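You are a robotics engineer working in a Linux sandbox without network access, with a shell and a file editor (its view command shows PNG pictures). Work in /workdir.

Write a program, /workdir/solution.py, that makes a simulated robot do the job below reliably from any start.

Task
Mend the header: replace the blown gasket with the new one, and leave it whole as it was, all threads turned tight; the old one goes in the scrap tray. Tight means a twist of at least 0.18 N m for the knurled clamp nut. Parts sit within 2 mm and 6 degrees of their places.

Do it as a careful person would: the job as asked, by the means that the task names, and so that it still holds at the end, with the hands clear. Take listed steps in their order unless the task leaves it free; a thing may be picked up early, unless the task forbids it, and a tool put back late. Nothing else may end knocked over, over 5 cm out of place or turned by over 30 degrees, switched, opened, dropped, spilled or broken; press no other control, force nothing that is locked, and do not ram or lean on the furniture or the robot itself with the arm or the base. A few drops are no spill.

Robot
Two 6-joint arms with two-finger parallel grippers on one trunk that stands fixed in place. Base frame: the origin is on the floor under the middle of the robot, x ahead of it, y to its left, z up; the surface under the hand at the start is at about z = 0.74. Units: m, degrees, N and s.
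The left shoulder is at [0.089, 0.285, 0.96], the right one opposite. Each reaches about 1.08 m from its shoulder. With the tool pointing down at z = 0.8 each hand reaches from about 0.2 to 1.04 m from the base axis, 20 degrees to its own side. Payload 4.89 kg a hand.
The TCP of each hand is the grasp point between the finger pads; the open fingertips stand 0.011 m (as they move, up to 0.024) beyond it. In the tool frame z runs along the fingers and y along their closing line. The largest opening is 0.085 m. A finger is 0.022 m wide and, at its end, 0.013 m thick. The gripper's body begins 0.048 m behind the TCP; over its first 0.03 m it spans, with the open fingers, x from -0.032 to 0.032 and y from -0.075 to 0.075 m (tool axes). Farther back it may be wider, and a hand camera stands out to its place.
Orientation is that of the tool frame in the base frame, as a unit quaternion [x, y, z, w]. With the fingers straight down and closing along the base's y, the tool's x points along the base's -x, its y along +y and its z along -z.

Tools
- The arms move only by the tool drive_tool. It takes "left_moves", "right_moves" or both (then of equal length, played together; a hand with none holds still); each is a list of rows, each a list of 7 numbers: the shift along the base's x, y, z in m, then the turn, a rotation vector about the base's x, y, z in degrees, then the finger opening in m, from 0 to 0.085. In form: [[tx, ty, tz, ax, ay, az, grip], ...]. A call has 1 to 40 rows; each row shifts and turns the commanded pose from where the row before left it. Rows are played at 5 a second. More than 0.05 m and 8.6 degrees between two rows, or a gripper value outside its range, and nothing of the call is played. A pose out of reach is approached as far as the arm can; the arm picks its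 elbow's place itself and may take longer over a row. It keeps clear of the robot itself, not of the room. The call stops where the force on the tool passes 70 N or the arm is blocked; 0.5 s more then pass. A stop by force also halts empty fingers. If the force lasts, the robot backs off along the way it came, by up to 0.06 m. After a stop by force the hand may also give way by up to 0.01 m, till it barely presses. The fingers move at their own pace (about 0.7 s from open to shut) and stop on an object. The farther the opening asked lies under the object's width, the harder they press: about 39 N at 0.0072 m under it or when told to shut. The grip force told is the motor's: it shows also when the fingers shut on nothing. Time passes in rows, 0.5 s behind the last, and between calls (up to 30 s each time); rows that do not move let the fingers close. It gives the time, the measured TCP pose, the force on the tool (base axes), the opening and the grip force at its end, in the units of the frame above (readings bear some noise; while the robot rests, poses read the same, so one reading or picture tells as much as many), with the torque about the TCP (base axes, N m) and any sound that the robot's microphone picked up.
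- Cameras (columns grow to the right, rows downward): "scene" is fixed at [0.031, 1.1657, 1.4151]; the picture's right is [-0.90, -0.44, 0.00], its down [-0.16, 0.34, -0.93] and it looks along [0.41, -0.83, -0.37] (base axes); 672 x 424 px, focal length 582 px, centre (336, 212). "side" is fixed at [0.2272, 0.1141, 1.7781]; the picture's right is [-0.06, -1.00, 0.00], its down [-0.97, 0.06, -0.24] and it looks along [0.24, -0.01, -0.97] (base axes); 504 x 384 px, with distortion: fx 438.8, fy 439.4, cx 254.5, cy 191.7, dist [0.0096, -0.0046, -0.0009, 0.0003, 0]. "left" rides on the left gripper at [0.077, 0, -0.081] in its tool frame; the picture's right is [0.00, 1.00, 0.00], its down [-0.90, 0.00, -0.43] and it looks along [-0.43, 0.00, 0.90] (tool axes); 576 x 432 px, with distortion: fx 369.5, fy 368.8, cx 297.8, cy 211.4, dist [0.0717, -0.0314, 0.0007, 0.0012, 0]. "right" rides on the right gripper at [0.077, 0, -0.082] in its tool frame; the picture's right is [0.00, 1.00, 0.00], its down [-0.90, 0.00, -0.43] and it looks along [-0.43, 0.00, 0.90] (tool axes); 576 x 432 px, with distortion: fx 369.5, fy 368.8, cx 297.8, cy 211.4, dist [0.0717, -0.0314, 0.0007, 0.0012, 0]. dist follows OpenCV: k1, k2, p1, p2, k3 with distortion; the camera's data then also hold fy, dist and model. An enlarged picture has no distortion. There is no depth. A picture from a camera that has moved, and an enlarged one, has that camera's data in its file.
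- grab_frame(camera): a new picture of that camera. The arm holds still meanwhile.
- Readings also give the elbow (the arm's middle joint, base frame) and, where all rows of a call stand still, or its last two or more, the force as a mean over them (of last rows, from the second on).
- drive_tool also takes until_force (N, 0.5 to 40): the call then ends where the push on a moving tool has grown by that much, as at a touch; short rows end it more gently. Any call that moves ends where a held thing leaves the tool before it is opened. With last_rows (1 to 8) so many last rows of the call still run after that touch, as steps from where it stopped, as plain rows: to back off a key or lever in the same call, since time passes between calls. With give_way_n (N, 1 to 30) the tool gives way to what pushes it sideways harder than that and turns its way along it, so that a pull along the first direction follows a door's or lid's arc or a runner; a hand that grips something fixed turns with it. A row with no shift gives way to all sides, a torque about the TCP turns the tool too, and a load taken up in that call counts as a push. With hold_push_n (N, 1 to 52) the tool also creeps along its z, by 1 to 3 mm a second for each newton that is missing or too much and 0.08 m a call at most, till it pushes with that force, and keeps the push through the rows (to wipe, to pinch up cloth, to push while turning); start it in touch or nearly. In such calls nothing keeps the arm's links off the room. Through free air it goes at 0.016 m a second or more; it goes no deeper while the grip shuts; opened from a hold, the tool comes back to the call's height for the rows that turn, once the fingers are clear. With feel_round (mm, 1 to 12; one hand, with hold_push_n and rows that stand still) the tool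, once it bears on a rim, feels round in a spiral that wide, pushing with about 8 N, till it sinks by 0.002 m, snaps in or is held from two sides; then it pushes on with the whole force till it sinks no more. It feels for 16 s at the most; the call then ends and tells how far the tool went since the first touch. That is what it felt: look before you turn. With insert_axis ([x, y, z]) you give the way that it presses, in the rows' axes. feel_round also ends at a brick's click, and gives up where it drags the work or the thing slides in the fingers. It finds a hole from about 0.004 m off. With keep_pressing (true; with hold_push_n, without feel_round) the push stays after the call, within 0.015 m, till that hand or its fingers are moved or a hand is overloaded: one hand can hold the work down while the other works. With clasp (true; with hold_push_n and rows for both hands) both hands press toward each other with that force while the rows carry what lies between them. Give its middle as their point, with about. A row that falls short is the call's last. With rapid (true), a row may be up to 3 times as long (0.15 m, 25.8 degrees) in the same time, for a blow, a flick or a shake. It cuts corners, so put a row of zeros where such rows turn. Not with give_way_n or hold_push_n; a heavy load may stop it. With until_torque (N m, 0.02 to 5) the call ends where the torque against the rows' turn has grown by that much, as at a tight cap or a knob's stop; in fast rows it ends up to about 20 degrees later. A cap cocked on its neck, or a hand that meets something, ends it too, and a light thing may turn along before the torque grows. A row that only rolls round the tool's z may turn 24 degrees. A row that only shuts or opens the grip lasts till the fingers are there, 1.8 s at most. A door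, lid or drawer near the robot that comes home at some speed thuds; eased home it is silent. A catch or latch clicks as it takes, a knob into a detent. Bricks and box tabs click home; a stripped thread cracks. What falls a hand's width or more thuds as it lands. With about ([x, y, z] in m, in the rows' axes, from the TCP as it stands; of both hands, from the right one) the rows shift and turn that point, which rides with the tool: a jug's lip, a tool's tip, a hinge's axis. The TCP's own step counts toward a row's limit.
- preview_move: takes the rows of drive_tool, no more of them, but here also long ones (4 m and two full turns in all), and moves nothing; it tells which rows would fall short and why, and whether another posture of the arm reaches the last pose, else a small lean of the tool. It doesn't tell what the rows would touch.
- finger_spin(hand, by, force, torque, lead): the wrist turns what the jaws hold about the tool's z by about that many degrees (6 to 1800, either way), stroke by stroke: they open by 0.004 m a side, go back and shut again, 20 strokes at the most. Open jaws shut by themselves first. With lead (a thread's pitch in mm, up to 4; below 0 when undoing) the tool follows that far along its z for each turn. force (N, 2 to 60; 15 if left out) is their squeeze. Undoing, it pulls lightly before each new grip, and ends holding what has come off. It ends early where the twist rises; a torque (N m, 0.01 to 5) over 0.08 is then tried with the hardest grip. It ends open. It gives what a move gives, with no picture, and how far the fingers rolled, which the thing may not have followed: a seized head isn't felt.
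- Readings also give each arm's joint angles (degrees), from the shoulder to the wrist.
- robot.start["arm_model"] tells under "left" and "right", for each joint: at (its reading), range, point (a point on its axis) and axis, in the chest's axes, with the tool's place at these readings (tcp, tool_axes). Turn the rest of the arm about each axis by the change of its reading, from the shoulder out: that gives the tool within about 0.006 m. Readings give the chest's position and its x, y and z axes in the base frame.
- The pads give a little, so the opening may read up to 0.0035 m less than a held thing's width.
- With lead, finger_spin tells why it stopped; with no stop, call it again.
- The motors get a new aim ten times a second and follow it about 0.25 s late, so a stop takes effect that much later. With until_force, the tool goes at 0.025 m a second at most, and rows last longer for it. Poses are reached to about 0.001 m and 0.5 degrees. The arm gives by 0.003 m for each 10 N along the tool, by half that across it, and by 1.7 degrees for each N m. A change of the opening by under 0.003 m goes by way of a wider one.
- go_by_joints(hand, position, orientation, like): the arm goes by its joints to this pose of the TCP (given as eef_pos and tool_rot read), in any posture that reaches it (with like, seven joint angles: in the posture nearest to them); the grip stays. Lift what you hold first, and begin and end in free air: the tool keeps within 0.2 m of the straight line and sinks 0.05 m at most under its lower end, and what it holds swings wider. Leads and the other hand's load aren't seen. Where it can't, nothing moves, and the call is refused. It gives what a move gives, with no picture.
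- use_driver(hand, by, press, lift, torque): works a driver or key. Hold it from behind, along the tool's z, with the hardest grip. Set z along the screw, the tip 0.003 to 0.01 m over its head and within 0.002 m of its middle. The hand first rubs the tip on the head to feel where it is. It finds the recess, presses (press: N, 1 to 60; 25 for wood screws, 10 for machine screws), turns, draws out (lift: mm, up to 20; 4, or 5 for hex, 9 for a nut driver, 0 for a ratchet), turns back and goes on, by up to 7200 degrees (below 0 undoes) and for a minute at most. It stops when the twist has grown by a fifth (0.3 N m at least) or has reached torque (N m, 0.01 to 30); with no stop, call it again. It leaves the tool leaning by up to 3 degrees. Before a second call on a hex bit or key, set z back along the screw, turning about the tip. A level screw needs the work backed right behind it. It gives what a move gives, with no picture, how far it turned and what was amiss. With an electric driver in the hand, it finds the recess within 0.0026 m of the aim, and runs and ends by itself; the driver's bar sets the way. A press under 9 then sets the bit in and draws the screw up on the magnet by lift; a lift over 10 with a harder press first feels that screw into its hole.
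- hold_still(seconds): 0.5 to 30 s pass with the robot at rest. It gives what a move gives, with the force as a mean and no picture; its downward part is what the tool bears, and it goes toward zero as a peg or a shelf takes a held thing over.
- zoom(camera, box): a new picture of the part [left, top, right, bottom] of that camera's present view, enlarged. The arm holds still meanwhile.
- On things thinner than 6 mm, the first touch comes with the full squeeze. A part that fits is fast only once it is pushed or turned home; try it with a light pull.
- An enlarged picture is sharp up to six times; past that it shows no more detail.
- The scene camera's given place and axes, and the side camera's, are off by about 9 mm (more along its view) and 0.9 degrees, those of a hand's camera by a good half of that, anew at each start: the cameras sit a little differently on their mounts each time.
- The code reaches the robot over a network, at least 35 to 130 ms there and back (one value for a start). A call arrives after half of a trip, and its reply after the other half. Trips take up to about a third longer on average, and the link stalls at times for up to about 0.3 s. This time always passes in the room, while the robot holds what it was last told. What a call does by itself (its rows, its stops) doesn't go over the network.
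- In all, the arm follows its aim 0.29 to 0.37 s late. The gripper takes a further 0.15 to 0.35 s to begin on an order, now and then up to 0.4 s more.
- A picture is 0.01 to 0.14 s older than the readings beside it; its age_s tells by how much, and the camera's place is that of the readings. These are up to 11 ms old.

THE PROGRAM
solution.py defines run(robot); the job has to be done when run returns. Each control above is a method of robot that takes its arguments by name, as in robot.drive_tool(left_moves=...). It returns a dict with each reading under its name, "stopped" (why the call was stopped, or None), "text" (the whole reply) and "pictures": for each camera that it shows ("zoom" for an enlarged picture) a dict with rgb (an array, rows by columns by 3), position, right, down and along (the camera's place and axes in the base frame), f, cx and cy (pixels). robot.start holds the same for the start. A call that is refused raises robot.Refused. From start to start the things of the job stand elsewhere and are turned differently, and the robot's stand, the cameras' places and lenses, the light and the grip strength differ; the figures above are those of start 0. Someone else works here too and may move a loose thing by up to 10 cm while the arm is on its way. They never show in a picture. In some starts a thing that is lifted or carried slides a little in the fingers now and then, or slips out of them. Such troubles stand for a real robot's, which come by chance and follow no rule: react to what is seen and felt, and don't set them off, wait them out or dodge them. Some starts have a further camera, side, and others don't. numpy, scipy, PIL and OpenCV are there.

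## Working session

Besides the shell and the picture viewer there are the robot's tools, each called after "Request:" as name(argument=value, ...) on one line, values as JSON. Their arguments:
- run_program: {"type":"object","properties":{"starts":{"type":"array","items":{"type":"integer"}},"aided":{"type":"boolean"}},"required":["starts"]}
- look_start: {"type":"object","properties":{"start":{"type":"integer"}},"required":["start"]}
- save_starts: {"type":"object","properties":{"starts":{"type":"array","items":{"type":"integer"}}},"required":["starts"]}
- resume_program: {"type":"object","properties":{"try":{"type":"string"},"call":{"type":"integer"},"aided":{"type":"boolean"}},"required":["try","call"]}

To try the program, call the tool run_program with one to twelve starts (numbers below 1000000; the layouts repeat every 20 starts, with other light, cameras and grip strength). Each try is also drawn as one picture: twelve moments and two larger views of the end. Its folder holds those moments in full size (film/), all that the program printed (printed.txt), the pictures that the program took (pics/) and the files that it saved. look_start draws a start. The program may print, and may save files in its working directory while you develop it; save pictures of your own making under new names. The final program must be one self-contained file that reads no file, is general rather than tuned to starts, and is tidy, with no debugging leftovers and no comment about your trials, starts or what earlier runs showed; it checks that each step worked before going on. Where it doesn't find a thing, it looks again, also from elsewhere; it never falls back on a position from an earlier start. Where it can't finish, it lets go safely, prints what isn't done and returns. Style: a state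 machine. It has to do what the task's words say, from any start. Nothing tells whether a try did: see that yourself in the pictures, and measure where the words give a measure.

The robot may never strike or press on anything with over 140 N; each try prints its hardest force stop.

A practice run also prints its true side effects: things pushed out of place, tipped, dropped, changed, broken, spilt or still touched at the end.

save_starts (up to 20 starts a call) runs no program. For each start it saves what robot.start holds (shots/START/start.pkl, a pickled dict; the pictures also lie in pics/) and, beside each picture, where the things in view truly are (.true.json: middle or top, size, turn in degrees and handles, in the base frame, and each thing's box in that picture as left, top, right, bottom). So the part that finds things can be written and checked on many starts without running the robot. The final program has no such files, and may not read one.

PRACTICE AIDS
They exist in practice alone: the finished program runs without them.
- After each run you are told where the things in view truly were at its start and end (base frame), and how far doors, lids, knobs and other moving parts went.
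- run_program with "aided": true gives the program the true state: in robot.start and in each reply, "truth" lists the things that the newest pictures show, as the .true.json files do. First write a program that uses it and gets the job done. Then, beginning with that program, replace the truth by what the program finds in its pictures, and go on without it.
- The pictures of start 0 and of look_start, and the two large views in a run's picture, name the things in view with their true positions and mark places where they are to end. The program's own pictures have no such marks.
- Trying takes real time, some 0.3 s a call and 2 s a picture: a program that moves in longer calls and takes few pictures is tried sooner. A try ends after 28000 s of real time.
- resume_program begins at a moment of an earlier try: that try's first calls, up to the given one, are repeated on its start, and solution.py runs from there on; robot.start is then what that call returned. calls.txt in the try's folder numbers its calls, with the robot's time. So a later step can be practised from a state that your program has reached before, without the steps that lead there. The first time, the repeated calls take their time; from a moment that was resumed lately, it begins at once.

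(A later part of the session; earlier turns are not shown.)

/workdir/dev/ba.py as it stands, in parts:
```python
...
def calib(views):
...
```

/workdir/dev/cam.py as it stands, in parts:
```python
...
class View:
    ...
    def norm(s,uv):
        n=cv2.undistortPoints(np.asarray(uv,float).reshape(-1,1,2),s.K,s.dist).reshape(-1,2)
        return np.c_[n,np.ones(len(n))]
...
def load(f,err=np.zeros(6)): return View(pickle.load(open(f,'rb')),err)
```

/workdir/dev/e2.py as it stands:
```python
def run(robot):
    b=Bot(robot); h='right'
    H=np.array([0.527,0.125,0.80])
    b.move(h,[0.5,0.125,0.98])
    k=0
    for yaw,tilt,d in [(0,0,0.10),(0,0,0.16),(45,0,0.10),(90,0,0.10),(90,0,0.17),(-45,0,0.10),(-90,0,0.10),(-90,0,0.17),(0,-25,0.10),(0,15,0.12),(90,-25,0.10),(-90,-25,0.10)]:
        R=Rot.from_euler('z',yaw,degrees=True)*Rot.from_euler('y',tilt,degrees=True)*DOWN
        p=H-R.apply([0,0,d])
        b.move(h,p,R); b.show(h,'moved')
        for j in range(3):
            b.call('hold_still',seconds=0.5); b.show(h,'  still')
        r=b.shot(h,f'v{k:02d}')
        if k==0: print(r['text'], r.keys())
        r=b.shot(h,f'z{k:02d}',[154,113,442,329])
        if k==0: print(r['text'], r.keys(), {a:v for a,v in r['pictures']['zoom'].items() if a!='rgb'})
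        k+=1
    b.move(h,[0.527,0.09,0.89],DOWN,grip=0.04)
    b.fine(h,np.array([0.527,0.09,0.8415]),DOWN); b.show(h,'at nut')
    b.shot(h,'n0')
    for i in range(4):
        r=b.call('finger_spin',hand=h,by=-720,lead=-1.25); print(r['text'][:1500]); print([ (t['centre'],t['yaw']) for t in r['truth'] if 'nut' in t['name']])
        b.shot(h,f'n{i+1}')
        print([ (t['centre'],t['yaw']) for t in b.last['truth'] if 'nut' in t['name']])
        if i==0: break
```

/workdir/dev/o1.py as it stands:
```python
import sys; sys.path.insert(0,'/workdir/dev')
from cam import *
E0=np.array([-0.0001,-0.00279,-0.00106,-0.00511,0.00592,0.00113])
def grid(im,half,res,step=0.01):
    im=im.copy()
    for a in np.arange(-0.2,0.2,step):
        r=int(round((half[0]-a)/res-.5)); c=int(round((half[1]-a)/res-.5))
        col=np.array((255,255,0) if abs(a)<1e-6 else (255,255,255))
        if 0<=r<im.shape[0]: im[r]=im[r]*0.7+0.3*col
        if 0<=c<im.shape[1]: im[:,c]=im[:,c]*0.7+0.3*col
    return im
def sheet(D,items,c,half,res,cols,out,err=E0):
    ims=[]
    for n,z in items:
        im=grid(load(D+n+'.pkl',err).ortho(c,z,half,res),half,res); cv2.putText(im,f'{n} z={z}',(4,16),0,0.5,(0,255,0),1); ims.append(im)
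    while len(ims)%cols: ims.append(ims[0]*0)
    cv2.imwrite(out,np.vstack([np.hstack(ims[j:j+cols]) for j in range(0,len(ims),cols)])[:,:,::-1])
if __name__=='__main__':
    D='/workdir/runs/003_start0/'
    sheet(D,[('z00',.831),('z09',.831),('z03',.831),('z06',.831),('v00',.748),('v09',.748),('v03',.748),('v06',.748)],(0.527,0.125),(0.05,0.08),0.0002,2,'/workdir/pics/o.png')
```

```bash
cd /workdir; cat > dev/base.py <<'EOF'
import numpy as np, cv2, pickle
from scipy.spatial.transform import Rotation as Rot
np.set_printoptions(suppress=True,linewidth=200)
DOWN = Rot.from_quat([0,1,0,0])
def pose(yaw,tilt=0): return Rot.from_euler('z',yaw,degrees=True)*Rot.from_euler('y',tilt,degrees=True)*DOWN
def brief(r,h='left'):
    return ' | '.join(l for l in r['text'].split('\n') if not l.startswith(('right','chest')) and 'elbow' not in l)
class Arm:
    def __init__(s, robot,h):
        s.r=robot; s.last=robot.start; s.h=h
        s.grip=min(0.085,robot.start[h+'_opening']); s.sync()
    @property
    def pos(s): return np.array(s.last[s.h+'_eef_pos'])
    @property
    def rot(s): return Rot.from_quat(s.last[s.h+'_tool_rot'])
    def sync(s):
        s.p=s.pos; s.R=s.rot
    @property
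    def yaw(s):
        j=s.last[s.h+'_joint angles']; g=(j[6]-j[0])*(1 if s.h=='left' else -1)
        y=(s.R*DOWN.inv()).as_euler('ZYX',degrees=True)[0]
        return y+360*round((g-y)/360)
    def call(s,name,**k):
        r=getattr(s.r,name)(**k)
        if 'left_eef_pos' in r: s.last=r
        return r
    def rows(s,rows,**k):
        rows=np.array(rows,float); s.grip=rows[-1][6]
        for i in range(0,len(rows),40):
            r=s.call('drive_tool',**{s.h+'_moves':rows[i:i+40].tolist()},**k)
            for q in rows[i:i+40]: s.p=s.p+q[:3]; s.R=Rot.from_rotvec(q[3:6],degrees=True)*s.R
            if r['stopped']: s.sync(); break
            if np.linalg.norm(s.p-s.pos)>0.005 and 'hold_push_n' not in k: raise RuntimeError('short '+r['text'])
        return r
    def move(s,p=None,yaw=None,tilt=0,grip=None,step=0.04,tail=0,ok=False,**k):
        d=np.zeros(3) if p is None else np.array(p)-s.p
        y0=s.yaw; y1=y0 if yaw is None else yaw
        if grip is not None: s.grip=grip
        L=(pose(y0).inv()*s.R).as_rotvec(); L1=(pose(y1).inv()*pose(y1,tilt)).as_rotvec()
        n=int(max(1,np.ceil(np.linalg.norm(d)/step),np.ceil((abs(y1-y0)+np.degrees(np.linalg.norm(L1-L)))/8)))
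        Rs=[pose(y0+(y1-y0)*i/n)*Rot.from_rotvec(L+(L1-L)*i/n) for i in range(n+1)]
        rows=[[*(d/n),*(Rs[i+1]*Rs[i].inv()).as_rotvec(degrees=True),s.grip] for i in range(n)]+[[0,0,0,0,0,0,s.grip]]*tail
        r=s.rows(rows,**k)
        if r['stopped'] and not ok: raise RuntimeError(r['stopped'])
        return r
    def roll(s,a,dz=0,grip=None):
        n=int(np.ceil(abs(a)/23.5)); return [[0,0,dz/n,0,0,a/n,s.grip if grip is None else grip]]*n
    def setgrip(s,g): return s.rows([[0,0,0,0,0,0,g]])
    def show(s,tag=''):
        r=s.last; h=s.h
        print(tag,'t',r['t'],'pos',r[h+'_eef_pos'],'e',np.round((s.pos-s.p)*1e3,1),'yaw %.1f'%s.yaw,np.round((s.rot*s.R.inv()).as_rotvec(degrees=True),1),'F',r[h+'_wrist_force'],r.get(h+'_mean force',''),'T',r[h+'_ft_torque'],'open',r[h+'_opening'],'gf',r[h+'_grasp_force'],(r['stopped'] or '')[:70],r.get('sound',''))
    def shot(s,name,box=None,cam=None):
        cam=cam or s.h
        r=s.r.grab_frame(camera=cam) if box is None else s.r.zoom(camera=cam,box=box)
        p=dict(r['pictures'][cam if box is None else 'zoom'])
        p['tcp']=s.pos; p['quat']=s.rot.as_quat(); p['truth']=r.get('truth'); p['opening']=s.last[s.h+'_opening']
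        cv2.imwrite(name+'.png',p['rgb'][:,:,::-1]); pickle.dump(p,open(name+'.pkl','wb'))
        s.last['truth']=r.get('truth')
        return r
    def truth(s,name):
        return [(t['centre'],t['yaw'],t['tilt']) for t in s.last.get('truth') or [] if name in t['name'] and 'centre' in t]
EOF
cat > dev/e4.py <<'EOF'
def undo(b,xy,slow):
    b.move([*xy,0.89],grip=0.036)
    b.rows(b.roll(-170-b.yaw))
    b.move([*xy,0.8417],tail=1); b.show('at nut')
    b.setgrip(0.016); b.show('shut')
    assert b.last['left_grasp_force']>10
    done=0
    if slow:
        for i in range(8):
            b.rows([[0,0,0,0,0,1.0,0.016]]); b.show('creep')
        done=8
    z=0.8417
    for k in range(10):
        a=300-done; done=0
        dz=1.25e-3*a/360
        r=b.rows(b.roll(a,dz)); b.show(f'stroke {k}'); print(b.truth('clamp nut'))
        assert not r['stopped']
        z+=dz
        if k>=6:
            r=b.rows([[0,0,0.001,0,0,0,0.016]]*4,until_force=5); b.show('pull'); print(b.truth('clamp nut'))
            if not r['stopped']: break
            b.move([*xy,z])
        b.rows([[0,0,0,0,0,0,0.036]]+b.roll(-300,0,0.036)+[[0,0,0,0,0,0,0.016]]); b.show('back')
    b.move(b.p+[0,0,0.025],until_force=10); b.show('up')
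def put(b,xy,z,yaw,opening):
    b.move([*xy,b.p[2]],yaw); b.move([*xy,z+0.006]); b.show('above')
    r=b.rows([[0,0,-0.001,0,0,0,b.grip]]*12,until_force=4); b.show('touch')
    b.setgrip(opening); b.move([*xy,0.89],tail=2); b.show('left')
def run(robot):
    o=Arm(robot,'right'); o.move([0.45,-0.45,1.08])
    b=Arm(robot,'left')
    b.move([0.5,0.2,1.05]); b.move([0.5,0.125,0.95])
    k=0; H=np.array([0.527,0.125,0.80])
    for yaw,tilt,d in [(0,0,0.10),(0,0,0.17),(0,-25,0.10),(45,0,0.10),(90,0,0.12),(0,15,0.12),(-45,0,0.10),(-90,0,0.12)]:
        b.move(H-pose(yaw,tilt).apply([0,0,d]),yaw,tilt,tail=2); b.shot(f'v{k:02d}'); k+=1
    undo(b,(0.5267,0.0897),True)
    b.rows(b.roll(-b.yaw)); b.move(tail=2); b.shot('nut_held'); b.shot('nut_heldz',[198,240,398,390])
    put(b,(0.42,0.06),0.767,0,0.04)
    b.shot('one_nut'); 
    undo(b,(0.5267,0.1597),False)
    b.rows(b.roll(-b.yaw))
    put(b,(0.37,0.06),0.767,0,0.04)
    b.shot('nuts'); print(b.truth('clamp nut'))
    b.move([0.527,0.125,0.89],90,grip=0.04,tail=2); b.shot('yoke0'); b.shot('yoke0z',[100,80,476,362])
    b.move([0.5267,0.1247,0.8305],tail=2); b.show('at yoke'); b.shot('yoke1')
    b.setgrip(0.014); b.show('shut')
    for i in range(6):
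        r=b.rows([[0,0,0.002,0,0,0,0.014]]*5,until_force=10); b.show('lift'); print(b.truth('yoke'),b.truth('casting'))
        assert not r['stopped']
    b.move(tail=2); b.shot('yoke2'); b.shot('yoke2z',[130,180,466,432])
    put(b,(0.41,0.17),0.7895,90,0.045)
    b.shot('yoke3'); print(b.truth('yoke'))
    k=0; H=np.array([0.535,0.125,0.80])
    for yaw,tilt,d in [(90,0,0.11),(90,-40,0.11),(0,0,0.11),(0,15,0.12),(0,-35,0.10),(-90,-40,0.11),(-90,0,0.11)]:
        b.move(H-pose(yaw,tilt).apply([0,0,d]),yaw,tilt,tail=2,grip=0.085)
        b.shot(f'c{k}',[130,85,466,337]); k+=1
EOF
cat dev/base.py dev/e4.py > solution.py
```

```text
(no output)
```

Request:
run_program(starts=[0], aided=true)

```text
start 0: the program ran to its end; ended at 257 s after 125 calls; force stops 0; side effects: none; picture: runs/007_start0/film.png
truly, at the start (base frame, m): new gasket middle [0.512, -0.073, 0.759], turned -107.0 degrees; header casting middle [0.556, 0.125, 0.788], turned -90.0 degrees; clamp yoke middle [0.527, 0.125, 0.798], turned -90.0 degrees; knurled clamp nut middle [0.527, 0.16, 0.823], turned -90.0 degrees; knurled clamp nut middle [0.527, 0.09, 0.823], turned -90.0 degrees; blown gasket middle [0.527, 0.125, 0.771], turned -90.0 degrees; scrap tray top [0.395, -0.066, 0.744], turned -93.0 degrees; whistle lever middle [0.433, -0.259, 0.764], turned -90.0 degrees; gasket rest middle [0.512, -0.073, 0.749], turned -107.0 degrees; valve spring middle [0.363, -0.21, 0.759], turned -90.0 degrees; steel ball middle [0.363, -0.26, 0.761], turned -90.0 degrees; scrap tray middle [0.395, -0.066, 0.751], turned -93.0 degrees; valve plunger middle [0.363, -0.315, 0.763], turned -90.0 degrees; acorn nut middle [0.439, -0.363, 0.763], turned -90.0 degrees;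 whistle leaflet middle [0.731, -0.385, 0.873], turned -90.0 degrees; wet header leaflet middle [0.731, 0.055, 0.873], turned -90.0 degrees
truly, at the end (base frame, m): new gasket middle [0.512, -0.073, 0.759], turned -107.0 degrees; header casting middle [0.555, 0.125, 0.788], turned -90.0 degrees; clamp yoke middle [0.409, 0.172, 0.757], turned -90.0 degrees; knurled clamp nut middle [0.37, 0.059, 0.748], turned 15.0 degrees; knurled clamp nut middle [0.419, 0.06, 0.748], turned 16.0 degrees; blown gasket middle [0.527, 0.125, 0.771], turned -90.0 degrees; scrap tray top [0.395, -0.066, 0.744], turned -93.0 degrees; wet header leaflet middle [0.731, 0.055, 0.873], turned -90.0 degrees; gasket rest middle [0.512, -0.073, 0.749], turned -107.0 degrees; scrap tray middle [0.395, -0.066, 0.751], turned -93.0 degrees; whistle bell middle [0.433, -0.485, 0.773], turned -90.0 degrees; spacer sleeve middle [0.433, -0.42, 0.771], turned -90.0 degrees; valve bonnet middle [0.363, -0.435, 0.768], turned -90.0 degrees; acorn nut middle [0.439, -0.363, 0.763], turned -90.0 degrees; copper washer middle [0.363, -0.5, 0.759], turned -90.0 degrees; pivot pin middle [0.36, -0.37, 0.761], turned -90.0 degrees
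the tool changed by as muc 
left t 210.2 pos [0.3694, 0.0587, 0.8897] e [-0.6 -1.3 -0.3] yaw -0.7 [ 0.1  0.2 -0. ] F [-0.3, 0.0, 0.4] [-0.37, 0.19, 0.19] T [-0.02, 0.05, -0.02] open 0.0404 gf 0.2  
[([0.37, 0.059, 0.748], 15.0, 0), ([0.419, 0.06, 0.748], 16.0, 0)]
at yoke t 215.5 pos [0.5263, 0.1229, 0.8277] e [-0.4 -1.8 -2.8] yaw 90.0 [0.2 0.2 0.3] F [1.0, -0.1, 0.4] [0.28, -0.12, -0.35] T [0.04, 0.0, 0.01] open 0.0404 gf 0.2  
shut t 217.2 pos [0.5265, 0.1229, 0.8282] e [-0.2 -1.8 -2.3] yaw 90.0 [0.2 0.1 0.3] F [0.2, -0.5, 1.5] [0.62, -0.38, 0.61] T [0.01, -0.05, -0.01] open 0.0243 gf 35.5  
lift t 218.8 pos [0.5266, 0.1234, 0.8382] e [-0.1 -1.3 -2.3] yaw 90.0 [0.  0.2 0.2] F [3.3, -2.5, -2.3]  T [-0.07, -0.02, -0.06] open 0.0243 gf 36.0  
[([0.527, 0.125, 0.808], -90.0, 0)] [([0.555, 0.125, 0.788], -90.0, 0)]
lift t 220.6 pos [0.5267, 0.1236, 0.8492] e [ 0.  -1.1 -1.3] yaw 90.0 [0.  0.2 0.2] F [1.8, -2.6, -2.9]  T [-0.04, -0.07, -0.03] open 0.0243 gf 35.1  
[([0.527, 0.126, 0.819], -90.0, 0)] [([0.555, 0.125, 0.788], -90.0, 0)]
lift t 222.3 pos [0.5267, 0.1236, 0.8593] e [ 0.  -1.1 -1.2] yaw 90.0 [0.  0.2 0.2] F [2.8, -2.8, -3.6]  T [-0.12, -0.09, -0.03] open 0.0243 gf 35.2  
[([0.527, 0.126, 0.829], -90.0, 0)] [([0.555, 0.125, 0.788], -90.0, 0)]
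lift t 224.0 pos [0.5267, 0.1238, 0.8695] e [ 0.  -0.9 -1. ] yaw 90.0 [-0.2  0.   0.2] F [3.8, -4.1, -3.6]  T [-0.16, -0.12, -0.04] open 0.0243 gf 35.2  
[([0.527, 0.126, 0.839], -90.0, 0)] [([0.555, 0.125, 0.788], -90.0, 0)]
lift t 225.7 pos [0.5255, 0.1245, 0.879] e [-1.2 -0.2 -1.5] yaw 90.0 [0.2 0.2 0.3] F [-0.1, -0.4, -1.7]  T [0.05, 0.01, 0.01] open 0.0243 gf 35.9  
[([0.525, 0.127, 0.849], -90.0, 0)] [([0.555, 0.125, 0.788], -90.0, 0)]
lift t 227.4 pos [0.5268, 0.124, 0.8903] e [ 0.1 -0.7 -0.2] yaw 90.0 [0.2 0.2 0.3] F [-0.2, 0.5, -2.2]  T [-0.01, -0.01, 0.01] open 0.0243 gf 35.5  
[([0.527, 0.126, 0.86], -90.0, 0)] [([0.555, 0.125, 0.788], -90.0, 0)]
above t 231.7 pos [0.4081, 0.1683, 0.7945] e [-1.9 -1.7 -1. ] yaw 90.0 [0.2 0.2 0.3] F [-0.4, 0.3, -2.9]  T [0.01, 0.01, -0.01] open 0.0243 gf 35.3  
touch t 234.7 pos [0.409, 0.1703, 0.7873] e [0. 0. 0.] yaw 90.3 [0. 0. 0.] F [0.2, -0.5, -2.3]  T [-0.02, 0.01, -0.02] open 0.0243 gf 35.4 stopped in row 12 (left hand): the force on the tool changed by as muc 
left t 237.9 pos [0.4104, 0.1697, 0.8911] e [ 0.4 -0.3  1.1] yaw 90.3 [-0.2 -0.   0. ] F [0.2, 0.0, 0.5] [-0.63, 0.18, 0.55] T [0.01, 0.0, -0.01] open 0.0455 gf 0.1  
[([0.409, 0.172, 0.757], -90.0, 0)]
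```

```bash
cd /workdir; ls runs; cat runs/007*/printed.txt | cut -c1-230
```

```text
002_start0
003_start0
004_start0
005_start0
006_start0
006_start7
007_start0
at nut t 30.4 pos [0.5266, 0.0903, 0.8409] e [-0.1  0.6 -0.8] yaw -170.0 [ 0.2  0.  -0. ] F [-0.4, 0.2, 0.4]  T [-0.01, -0.02, 0.03] open 0.0355 gf 0.1  
shut t 31.7 pos [0.5266, 0.0898, 0.841] e [-0.1  0.1 -0.7] yaw -170.0 [ 0.1  0.  -0. ] F [0.5, -2.8, 0.1] [0.02, -1.25, 0.13] T [0.02, -0.02, 0.05] open 0.0257 gf 34.4  
creep t 32.6 pos [0.5266, 0.0898, 0.841] e [-0.1  0.1 -0.7] yaw -169.0 [0.1 0.  0. ] F [0.1, -0.3, 0.4]  T [-0.02, -0.02, -0.03] open 0.0257 gf 33.7  
creep t 33.5 pos [0.5263, 0.09, 0.8412] e [-0.4  0.3 -0.5] yaw -168.0 [ 0.1  0.  -0.1] F [-0.6, 0.7, 0.2]  T [-0.07, 0.03, -0.04] open 0.0257 gf 33.4  
creep t 34.4 pos [0.5263, 0.09, 0.8412] e [-0.4  0.3 -0.5] yaw -167.0 [ 0.1  0.  -0.1] F [0.5, -0.3, -0.5]  T [-0.01, 0.02, -0.04] open 0.0257 gf 33.4  
creep t 35.3 pos [0.5263, 0.09, 0.8412] e [-0.4  0.3 -0.5] yaw -166.0 [ 0.1  0.  -0.2] F [-1.5, 2.4, 0.5]  T [0.02, -0.04, -0.05] open 0.0257 gf 33.7  
creep t 36.2 pos [0.5263, 0.09, 0.8412] e [-0.4  0.3 -0.5] yaw -165.0 [ 0.1  0.  -0.2] F [-1.8, 2.4, 0.1]  T [-0.01, -0.01, -0.06] open 0.0257 gf 33.7  
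creep t 37.1 pos [0.5263, 0.09, 0.8412] e [-0.4  0.3 -0.5] yaw -164.0 [ 0.2  0.  -0.4] F [-1.8, 4.1, 0.7]  T [-0.07, -0.02, -0.04] open 0.0257 gf 33.2  
creep t 38.0 pos [0.5263, 0.0899, 0.8412] e [-0.4  0.2 -0.5] yaw -163.0 [ 0.2  0.  -0.1] F [-1.6, 2.9, 0.6]  T [-0.04, -0.05, -0.04] open 0.0257 gf 32.8  
creep t 38.9 pos [0.5263, 0.0899, 0.8412] e [-0.4  0.2 -0.5] yaw -162.0 [ 0.2  0.  -0.2] F [-1.3, 4.1, 0.6]  T [-0.02, -0.07, -0.03] open 0.0257 gf 33.6  
stroke 0 t 42.2 pos [0.5265, 0.0904, 0.8423] e [-0.2  0.7 -0.4] yaw 130.0 [0.3 0.  0.4] F [0.7, 4.2, 0.9]  T [-0.02, 0.01, 0.0] open 0.0257 gf 33.4  
[([0.527, 0.16, 0.823], -90.0, 0), ([0.527, 0.09, 0.824], -151.0, 0)]
back t 47.1 pos [0.5265, 0.0899, 0.8426] e [-0.2  0.2 -0.1] yaw -170.0 [0.1 0.1 0.1] F [-0.8, 0.7, 0.8]  T [-0.03, 0.02, 0.02] open 0.0257 gf 31.2  
stroke 1 t 50.4 pos [0.5269, 0.0902, 0.8435] e [ 0.2  0.5 -0.3] yaw 130.0 [0.3 0.1 0.2] F [1.6, 2.8, 0.2]  T [0.02, 0.02, -0.03] open 0.0251 gf 31.0  
[([0.527, 0.16, 0.823], -90.0, 0), ([0.527, 0.09, 0.825], 149.0, 0)]
back t 56.6 pos [0.5267, 0.0899, 0.8436] e [ 0.   0.2 -0.2] yaw -170.0 [ 0.2  0.2 -0. ] F [-0.7, 3.0, 1.6]  T [0.19, 0.07, 0.04] open 0.0251 gf 38.6  
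stroke 2 t 59.9 pos [0.5267, 0.0903, 0.8448] e [0.  0.6 0. ] yaw 130.0 [ 0.4 -0.   0.2] F [1.4, 5.5, -0.3]  T [-0.02, 0.0, -0.04] open 0.0251 gf 38.6  
[([0.527, 0.16, 0.823], -90.0, 0), ([0.527, 0.09, 0.826], 88.0, 0)]
back t 65.2 pos [0.5263, 0.0898, 0.8446] e [-0.4  0.1 -0.2] yaw -170.0 [ 0.3  0.1 -0. ] F [-1.1, 2.7, 0.6]  T [0.04, -0.01, -0.01] open 0.0251 gf 30.8  
stroke 3 t 68.5 pos [0.5267, 0.0906, 0.8455] e [ 0.   0.9 -0.3] yaw 130.0 [0.3 0.  0.2] F [-2.4, 2.7, -0.8]  T [-0.03, -0.02, -0.03] open 0.0251 gf 31.5  
[([0.527, 0.16, 0.823], -90.0, 0), ([0.527, 0.09, 0.827], 28.0, 0)]
back t 73.6 pos [0.5265, 0.0897, 0.8465] e [-0.2  0.   0.7] yaw -170.0 [ 0.1  0.  -0.2] F [-0.1, 2.6, 0.0]  T [0.08, 0.0, -0.02] open 0.0251 gf 31.0  
stroke 4 t 76.9 pos [0.5265, 0.0903, 0.8475] e [-0.2  0.6  0.6] yaw 130.0 [ 0.2 -0.1  0.1] F [3.9, 1.6, 0.4]  T [-0.03, 0.0, -0.02] open 0.0251 gf 31.3  
[([0.527, 0.16, 0.823], -90.0, 0), ([0.527, 0.09, 0.828], -33.0, 0)]
back t 82.9 pos [0.5264, 0.0899, 0.8471] e [-0.3  0.2  0.2] yaw -170.0 [ 0.2  0.1 -0. ] F [0.5, 0.6, 0.7]  T [0.01, 0.0, -0.04] open 0.0251 gf 38.2  
stroke 5 t 86.2 pos [0.5265, 0.0905, 0.8484] e [-0.2  0.8  0.5] yaw 130.0 [ 0.3  0.  -0.1] F [-1.1, 3.4, 1.2]  T [0.0, -0.09, -0.01] open 0.0251 gf 38.3  
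[([0.527, 0.16, 0.823], -90.0, 0), ([0.527, 0.09, 0.829], -93.0, 0)]
back t 91.1 pos [0.5267, 0.0898, 0.8486] e [0.  0.1 0.7] yaw -170.0 [ 0.2  0.2 -0.2] F [-0.2, 1.9, 0.7]  T [0.09, 0.0, -0.03] open 0.0251 gf 31.1  
stroke 6 t 94.5 pos [0.5268, 0.09, 0.8496] e [0.1 0.3 0.6] yaw 130.0 [ 0.3 -0.1  0.2] F [1.7, 3.2, -2.4]  T [-0.02, -0.04, -0.01] open 0.0251 gf 31.3  
[([0.527, 0.16, 0.823], -90.0, 0), ([0.527, 0.09, 0.83], -153.0, 0)]
pull t 95.8 pos [0.5268, 0.09, 0.8496] e [0. 0. 0.] yaw 130.4 [0. 0. 0.] F [0.7, 0.1, 0.1]  T [0.0, -0.01, 0.04] open 0.0251 gf 31.2 stopped in row 4 (left hand): the force on the tool changed by as much 
[([0.527, 0.16, 0.823], -90.0, 0), ([0.527, 0.09, 0.83], -153.0, 0)]
back t 102.5 pos [0.5257, 0.0899, 0.8495] e [-1.   0.2  0.5] yaw -169.6 [-0.2 -0.1 -0.5] F [-0.7, 2.7, 1.0]  T [0.19, 0.06, -0.02] open 0.0251 gf 38.1  
stroke 7 t 105.8 pos [0.526, 0.0904, 0.85] e [-0.7  0.7 -0. ] yaw 130.4 [ 0.   0.1 -0. ] F [1.0, 3.5, -0.3]  T [0.05, -0.01, -0.01] open 0.0251 gf 38.4  
[([0.527, 0.16, 0.823], -90.0, 0), ([0.527, 0.09, 0.831], 146.0, 0)]
pull t 107.3 pos [0.5264, 0.09, 0.8524] e [-0.3  0.3 -1.6] yaw 130.4 [ 0.2  0.2 -0. ] F [1.4, 7.0, -1.7]  T [0.16, 0.0, 0.01] open 0.0251 gf 37.9  
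[([0.527, 0.16, 0.823], -90.0, 0), ([0.527, 0.089, 0.833], 146.0, 0)]
up t 109.0 pos [0.5259, 0.0884, 0.8794] e [-0.8 -1.3  0.4] yaw 130.4 [-0.2  0.2 -0.4] F [0.6, 0.3, 0.2]  T [0.01, 0.04, 0.0] open 0.0251 gf 37.9  
above t 115.0 pos [0.4212, 0.0608, 0.7748] e [1.2 0.8 1.8] yaw 0.0 [ 0.3  0.2 -0.2] F [-0.1, -0.1, -0.3]  T [0.0, -0.01, 0.0] open 0.0251 gf 38.6  
touch t 117.5 pos [0.4198, 0.0601, 0.7674] e [0. 0. 0.] yaw -0.2 [0. 0. 0.] F [-0.1, -0.1, 0.4]  T [0.0, -0.02, 0.04] open 0.0251 gf 38.5 stopped in row 10 (left hand): the force on the tool changed by as muc 
left t 120.7 pos [0.4191, 0.0591, 0.89] e [-0.9 -0.9 -0. ] yaw -0.2 [ 0.3 -0.  -0. ] F [0.2, 0.5, -0.2] [-0.22, 0.47, 0.39] T [-0.05, 0.0, -0.02] open 0.0405 gf 0.0  
at nut t 125.9 pos [0.526, 0.1596, 0.8416] e [-0.7 -0.1 -0.1] yaw -170.0 [-0.1  0.1 -0.1] F [-0.5, -1.3, 0.2]  T [0.04, 0.03, -0.01] open 0.0365 gf 0.1  
shut t 127.3 pos [0.5259, 0.1598, 0.8418] e [-0.8  0.1  0.1] yaw -170.0 [ 0.1  0.  -0.1] F [-1.0, 1.4, -0.3] [-0.13, 0.76, 0.33] T [0.16, -0.01, 0.0] open 0.0259 gf 31.4  
stroke 0 t 130.6 pos [0.5266, 0.1605, 0.8427] e [-0.1  0.8 -0. ] yaw 130.0 [ 0.2  0.1 -0.1] F [0.7, 2.7, 0.7]  T [0.14, 0.07, -0.03] open 0.0253 gf 32.1  
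[([0.527, 0.16, 0.824], -152.0, 0), ([0.419, 0.06, 0.748], 16.0, 0)]
back t 136.3 pos [0.5267, 0.1599, 0.844] e [0.  0.2 1.3] yaw -170.0 [ 0.2  0.2 -0.2] F [-1.5, 3.2, 0.8]  T [-0.08, 0.03, 0.03] open 0.0253 gf 38.0  
stroke 1 t 139.6 pos [0.5267, 0.1603, 0.8448] e [0.  0.6 1. ] yaw 130.0 [ 0.3  0.  -0.1] F [0.4, 3.6, -0.8]  T [0.15, 0.13, -0.04] open 0.0253 gf 38.7  
[([0.527, 0.16, 0.825], 147.0, 0), ([0.419, 0.06, 0.748], 16.0, 0)]
back t 144.9 pos [0.5267, 0.1599, 0.8445] e [0.  0.2 0.7] yaw -170.0 [ 0.1  0.2 -0. ] F [-0.5, 3.5, 0.0]  T [0.04, -0.02, 0.0] open 0.0253 gf 31.4  
stroke 2 t 148.2 pos [0.5267, 0.1603, 0.8452] e [0.  0.6 0.4] yaw 130.0 [ 0.3  0.  -0.4] F [0.1, 4.2, -1.0]  T [0.15, 0.12, -0.04] open 0.0253 gf 31.3  
[([0.527, 0.16, 0.826], 85.0, 0), ([0.419, 0.06, 0.748], 16.0, 0)]
back t 154.3 pos [0.5255, 0.1597, 0.8458] e [-1.2  0.   1. ] yaw -170.0 [-0.   0.2 -0.1] F [0.0, -0.5, 0.1]  T [0.19, 0.08, -0.03] open 0.0253 gf 38.5  
stroke 3 t 157.7 pos [0.5263, 0.1611, 0.8466] e [-0.4  1.4  0.7] yaw 130.0 [0.4 0.2 0. ] F [-1.6, 5.7, 1.3]  T [0.15, 0.1, -0.04] open 0.0253 gf 38.2  
[([0.527, 0.16, 0.827], 25.0, 0), ([0.419, 0.06, 0.748], 16.0, 0)]
back t 163.4 pos [0.5263, 0.1597, 0.8468] e [-0.4  0.   0.9] yaw -170.0 [ 0.1  0.4 -0. ] F [-0.2, 1.2, 0.2]  T [0.06, 0.0, -0.05] open 0.0253 gf 31.9  
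stroke 4 t 166.7 pos [0.5267, 0.1604, 0.848] e [0.  0.7 1.1] yaw 130.0 [ 0.1 -0.   0.2] F [2.0, 2.9, 0.6]  T [0.11, 0.09, 0.02] open 0.0253 gf 31.2  
[([0.527, 0.16, 0.828], -35.0, 0), ([0.419, 0.06, 0.748], 16.0, 0)]
back t 172.6 pos [0.5256, 0.1599, 0.8483] e [-1.1  0.2  1.4] yaw -170.0 [ 0.1  0.4 -0.1] F [-2.4, 3.2, 1.3]  T [0.15, 0.09, 0.03] open 0.0253 gf 38.1  
stroke 5 t 175.9 pos [0.5259, 0.161, 0.8492] e [-0.8  1.3  1.2] yaw 130.0 [0.4 0.2 0.2] F [0.1, 6.4, 1.1]  T [0.13, 0.12, 0.0] open 0.0253 gf 38.1  
[([0.527, 0.16, 0.829], -95.0, 0), ([0.419, 0.06, 0.748], 16.0, 0)]
back t 181.2 pos [0.526, 0.1598, 0.8495] e [-0.7  0.1  1.5] yaw -170.0 [ 0.2  0.2 -0. ] F [-1.3, 2.5, 0.1]  T [0.06, 0.01, 0.0] open 0.0253 gf 31.0  
stroke 6 t 184.5 pos [0.5263, 0.1604, 0.8507] e [-0.4  0.7  1.7] yaw 130.0 [0.3 0.  0.2] F [0.6, 3.8, -1.0]  T [0.08, 0.11, -0.01] open 0.0253 gf 31.5  
[([0.527, 0.16, 0.83], -154.0, 0), ([0.419, 0.06, 0.748], 16.0, 0)]
pull t 186.1 pos [0.5263, 0.1604, 0.8507] e [0. 0. 0.] yaw 130.5 [0. 0. 0.] F [0.8, 4.5, 0.0]  T [0.01, -0.02, -0.03] open 0.0253 gf 31.3 stopped in row 4 (left hand): the force on the tool changed by as much 
[([0.527, 0.16, 0.83], -154.0, 0), ([0.419, 0.06, 0.748], 16.0, 0)]
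back t 193.1 pos [0.527, 0.1603, 0.8497] e [0.3 0.6 0.7] yaw -169.5 [ 0.  -0.1 -0.6] F [-1.3, 2.8, 0.2]  T [0.17, 0.09, 0.0] open 0.0253 gf 39.0  
stroke 7 t 196.4 pos [0.527, 0.16, 0.8502] e [0.3 0.3 0.2] yaw 130.5 [-0.   0.3 -0.3] F [1.1, 4.6, -0.6]  T [0.11, -0.02, 0.01] open 0.0253 gf 38.3  
[([0.527, 0.16, 0.831], 146.0, 0), ([0.419, 0.06, 0.748], 16.0, 0)]
pull t 197.9 pos [0.5267, 0.1596, 0.8532] e [ 0.  -0.1 -0.8] yaw 130.5 [-0.1  0.2 -0.2] F [2.4, 5.1, -1.4]  T [0.12, -0.03, -0.03] open 0.0253 gf 37.9  
[([0.527, 0.159, 0.834], 146.0, 0), ([0.419, 0.06, 0.748], 16.0, 0)]
up t 199.6 pos [0.5272, 0.1585, 0.8791] e [ 0.5 -1.2  0.1] yaw 130.5 [-0.3  0.2 -0.5] F [-0.1, -0.5, -0.3]  T [0.02, 0.01, 0.02] open 0.0253 gf 38.3  
above t 204.5 pos [0.3686, 0.0586, 0.7733] e [-1.4 -1.4  0.3] yaw 0.0 [ 0.1  0.2 -0.7] F [0.3, 0.1, -0.3]  T [0.01, 0.0, 0.01] open 0.0253 gf 38.3  
touch t 207.0 pos [0.3707, 0.0591, 0.7677] e [0. 0. 0.] yaw -0.7 [0. 0. 0.] F [-0.1, -0.3, 0.8]  T [0.0, -0.03, -0.03] open 0.0253 gf 38.3 stopped in row 10 (left hand): the force on the tool changed by as muc 
left t 210.2 pos [0.3694, 0.0587, 0.8897] e [-0.6 -1.3 -0.3] yaw -0.7 [ 0.1  0.2 -0. ] F [-0.3, 0.0, 0.4] [-0.37, 0.19, 0.19] T [-0.02, 0.05, -0.02] open 0.0404 gf 0.2  
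[([0.37, 0.059, 0.748], 15.0, 0), ([0.419, 0.06, 0.748], 16.0, 0)]
at yoke t 215.5 pos [0.5263, 0.1229, 0.8277] e [-0.4 -1.8 -2.8] yaw 90.0 [0.2 0.2 0.3] F [1.0, -0.1, 0.4] [0.28, -0.12, -0.35] T [0.04, 0.0, 0.01] open 0.0404 gf 0.2  
shut t 217.2 pos [0.5265, 0.1229, 0.8282] e [-0.2 -1.8 -2.3] yaw 90.0 [0.2 0.1 0.3] F [0.2, -0.5, 1.5] [0.62, -0.38, 0.61] T [0.01, -0.05, -0.01] open 0.0243 gf 35.5  
lift t 218.8 pos [0.5266, 0.1234, 0.8382] e [-0.1 -1.3 -2.3] yaw 90.0 [0.  0.2 0.2] F [3.3, -2.5, -2.3]  T [-0.07, -0.02, -0.06] open 0.0243 gf 36.0  
[([0.527, 0.125, 0.808], -90.0, 0)] [([0.555, 0.125, 0.788], -90.0, 0)]
lift t 220.6 pos [0.5267, 0.1236, 0.8492] e [ 0.  -1.1 -1.3] yaw 90.0 [0.  0.2 0.2] F [1.8, -2.6, -2.9]  T [-0.04, -0.07, -0.03] open 0.0243 gf 35.1  
[([0.527, 0.126, 0.819], -90.0, 0)] [([0.555, 0.125, 0.788], -90.0, 0)]
lift t 222.3 pos [0.5267, 0.1236, 0.8593] e [ 0.  -1.1 -1.2] yaw 90.0 [0.  0.2 0.2] F [2.8, -2.8, -3.6]  T [-0.12, -0.09, -0.03] open 0.0243 gf 35.2  
[([0.527, 0.126, 0.829], -90.0, 0)] [([0.555, 0.125, 0.788], -90.0, 0)]
lift t 224.0 pos [0.5267, 0.1238, 0.8695] e [ 0.  -0.9 -1. ] yaw 90.0 [-0.2  0.   0.2] F [3.8, -4.1, -3.6]  T [-0.16, -0.12, -0.04] open 0.0243 gf 35.2  
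[([0.527, 0.126, 0.839], -90.0, 0)] [([0.555, 0.125, 0.788], -90.0, 0)]
lift t 225.7 pos [0.5255, 0.1245, 0.879] e [-1.2 -0.2 -1.5] yaw 90.0 [0.2 0.2 0.3] F [-0.1, -0.4, -1.7]  T [0.05, 0.01, 0.01] open 0.0243 gf 35.9  
[([0.525, 0.127, 0.849], -90.0, 0)] [([0.555, 0.125, 0.788], -90.0, 0)]
lift t 227.4 pos [0.5268, 0.124, 0.8903] e [ 0.1 -0.7 -0.2] yaw 90.0 [0.2 0.2 0.3] F [-0.2, 0.5, -2.2]  T [-0.01, -0.01, 0.01] open 0.0243 gf 35.5  
[([0.527, 0.126, 0.86], -90.0, 0)] [([0.555, 0.125, 0.788], -90.0, 0)]
above t 231.7 pos [0.4081, 0.1683, 0.7945] e [-1.9 -1.7 -1. ] yaw 90.0 [0.2 0.2 0.3] F [-0.4, 0.3, -2.9]  T [0.01, 0.01, -0.01] open 0.0243 gf 35.3  
touch t 234.7 pos [0.409, 0.1703, 0.7873] e [0. 0. 0.] yaw 90.3 [0. 0. 0.] F [0.2, -0.5, -2.3]  T [-0.02, 0.01, -0.02] open 0.0243 gf 35.4 stopped in row 12 (left hand): the force on the tool changed by as muc 
left t 237.9 pos [0.4104, 0.1697, 0.8911] e [ 0.4 -0.3  1.1] yaw 90.3 [-0.2 -0.   0. ] F [0.2, 0.0, 0.5] [-0.63, 0.18, 0.55] T [0.01, 0.0, -0.01] open 0.0455 gf 0.1  
[([0.409, 0.172, 0.757], -90.0, 0)]
```

```bash
cd /workdir; cat > dev/mont.py <<'EOF'
import sys,cv2,numpy as np
def mont(files,cols,out,scale=1.0):
    ims=[]
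    for f in files:
        im=cv2.imread(f); 
        if ims and im.shape!=shape: im=cv2.resize(im,shape[1::-1])
        shape=im.shape
        if scale!=1: im=cv2.resize(im,None,fx=scale,fy=scale,interpolation=cv2.INTER_AREA)
        cv2.putText(im,f.split('/')[-1][:-4],(4,14),0,0.5,(0,255,255),1); ims.append(im)
    while len(ims)%cols: ims.append(ims[0]*0)
    cv2.imwrite(out,np.vstack([np.hstack(ims[j:j+cols]) for j in range(0,len(ims),cols)]))
if __name__=='__main__':
    mont([sys.argv[1]+'/'+n+'.png' for n in sys.argv[4:]],int(sys.argv[2]),'/workdir/pics/m.png',float(sys.argv[3]))
EOF
python3 dev/mont.py runs/007_start0 3 1 nut_held nut_heldz nuts yoke0z yoke2 yoke2z yoke3 c0 c1 c2 c4 c5
```

```text
(no output)
```

View /workdir/pics/m.png

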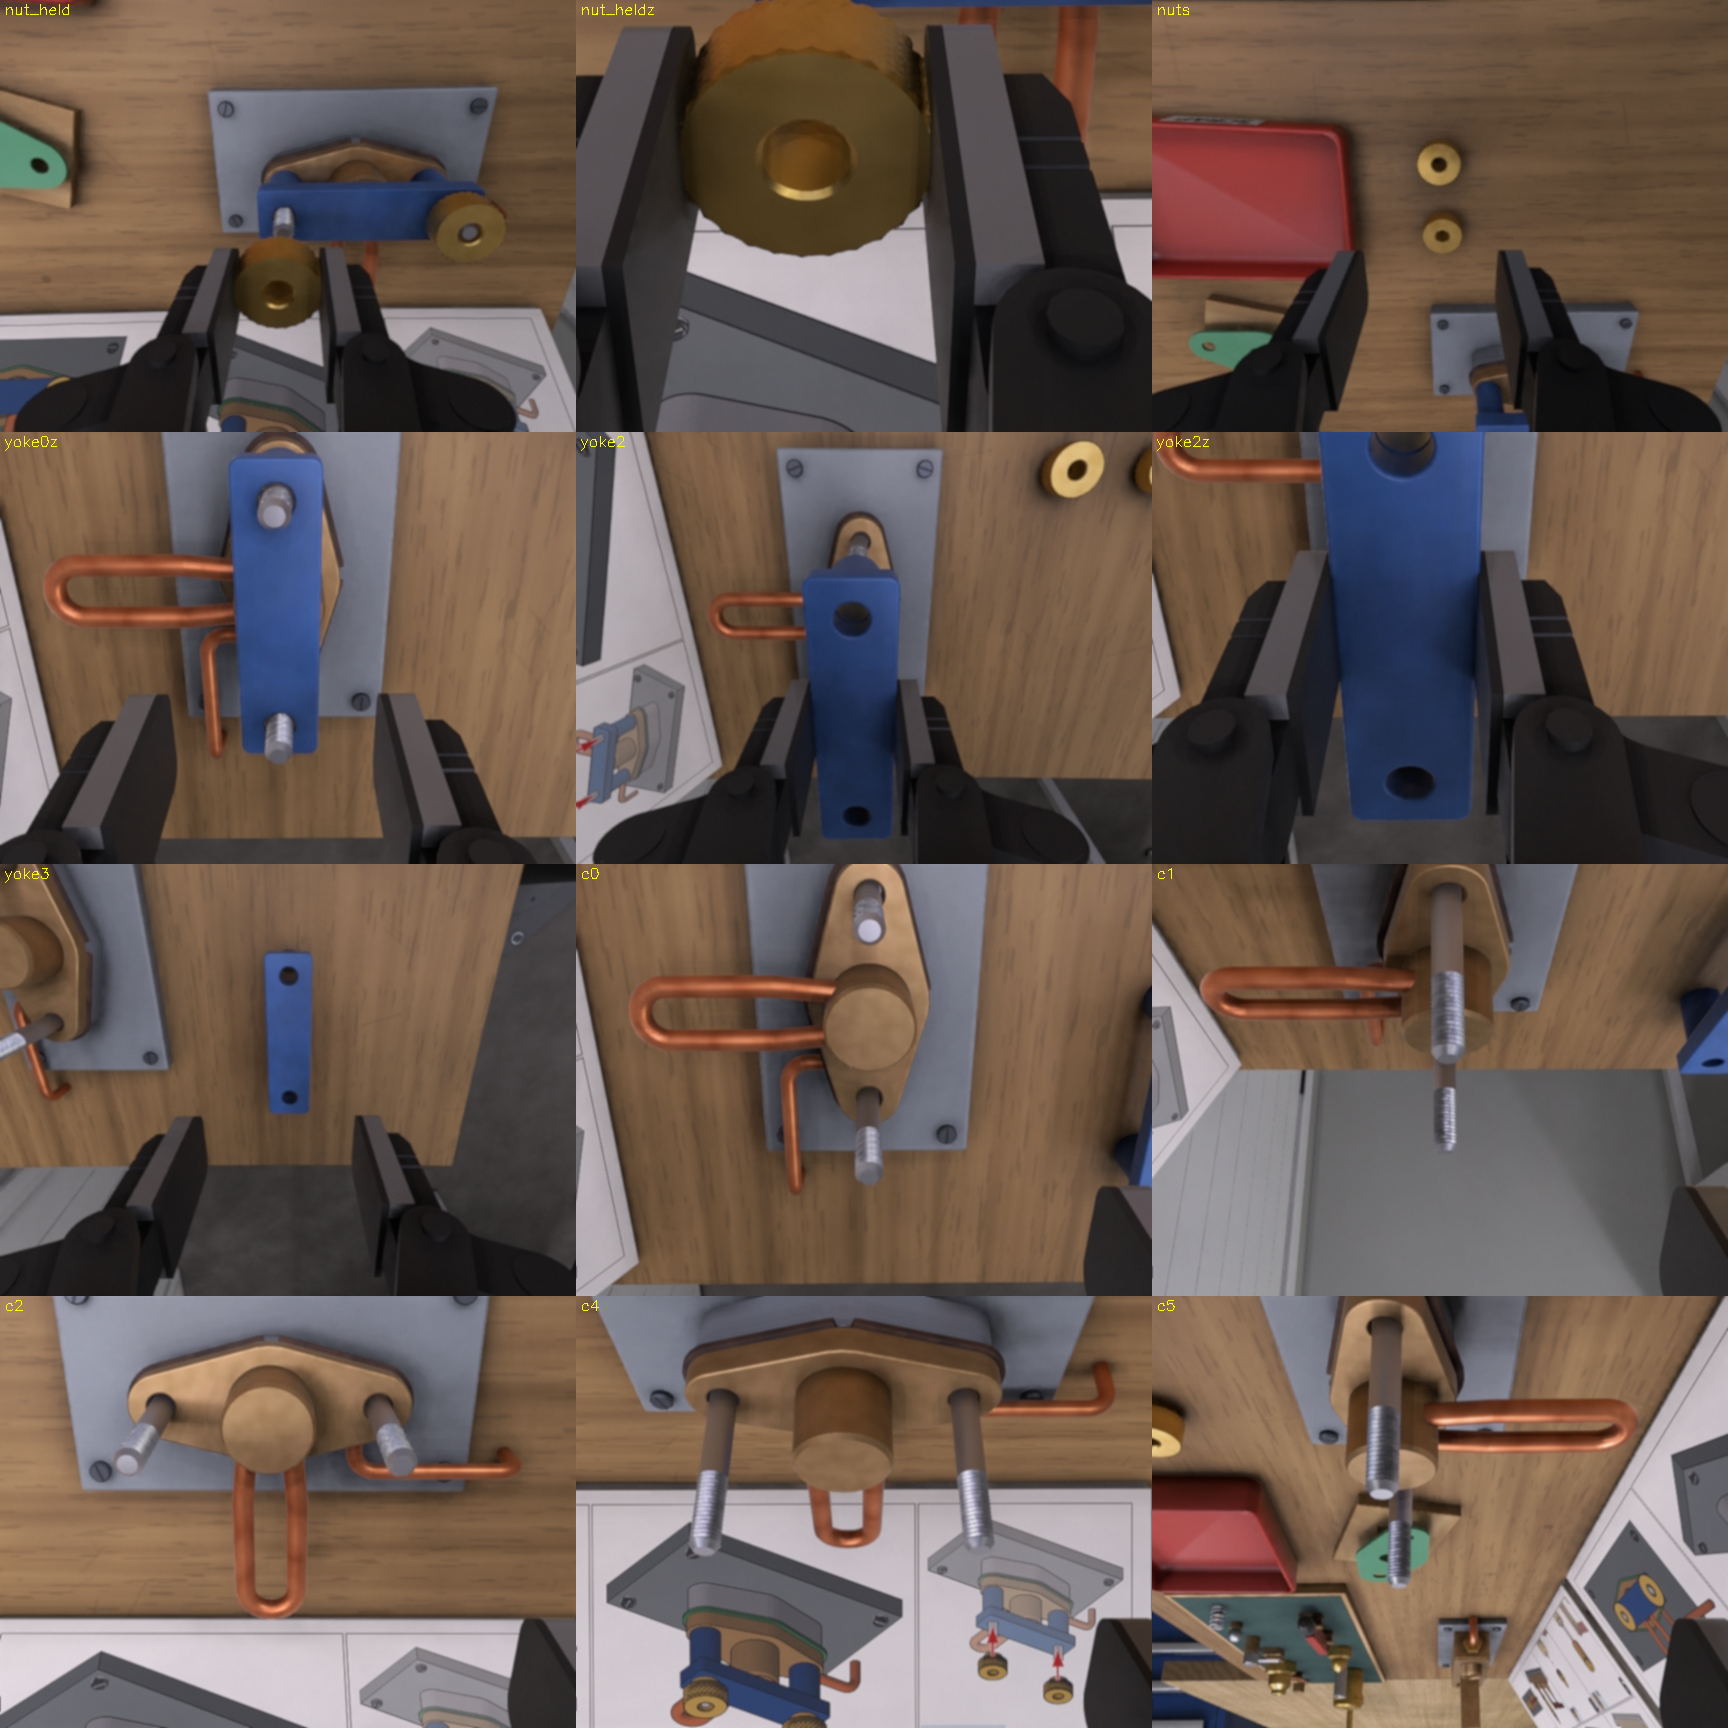

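```bash
cd /workdir; cat > dev/o2.py <<'EOF'
import sys; sys.path.insert(0,'/workdir/dev')
from ba import *
from o1 import *
D='/workdir/runs/007_start0/'
err=calib([load(D+f'v{i:02d}.pkl') for i in range(8)]); print(list(map(float,err)))
sheet(D,[('c0',.802),('c3',.802),('c2',.802),('c6',.802),('c3',.781),('c2',.781),('c3',.830),('c2',.830)],(0.547,0.125),(0.048,0.06),0.0002,3,'/workdir/pics/o.png',err)
EOF
python3 dev/o2.py
```

```text
3002 2033 mad 0.373 err mm [ 4.87  4.44 11.88] deg [-0.176  0.381  0.213] sd [0.09 0.08 0.19 0.24 0.41 0.67]
[0.004867348021722442, 0.004438896134916587, 0.011877434991726584, -0.003073590775477628, 0.006657955519838311, 0.003720401158249727]
```

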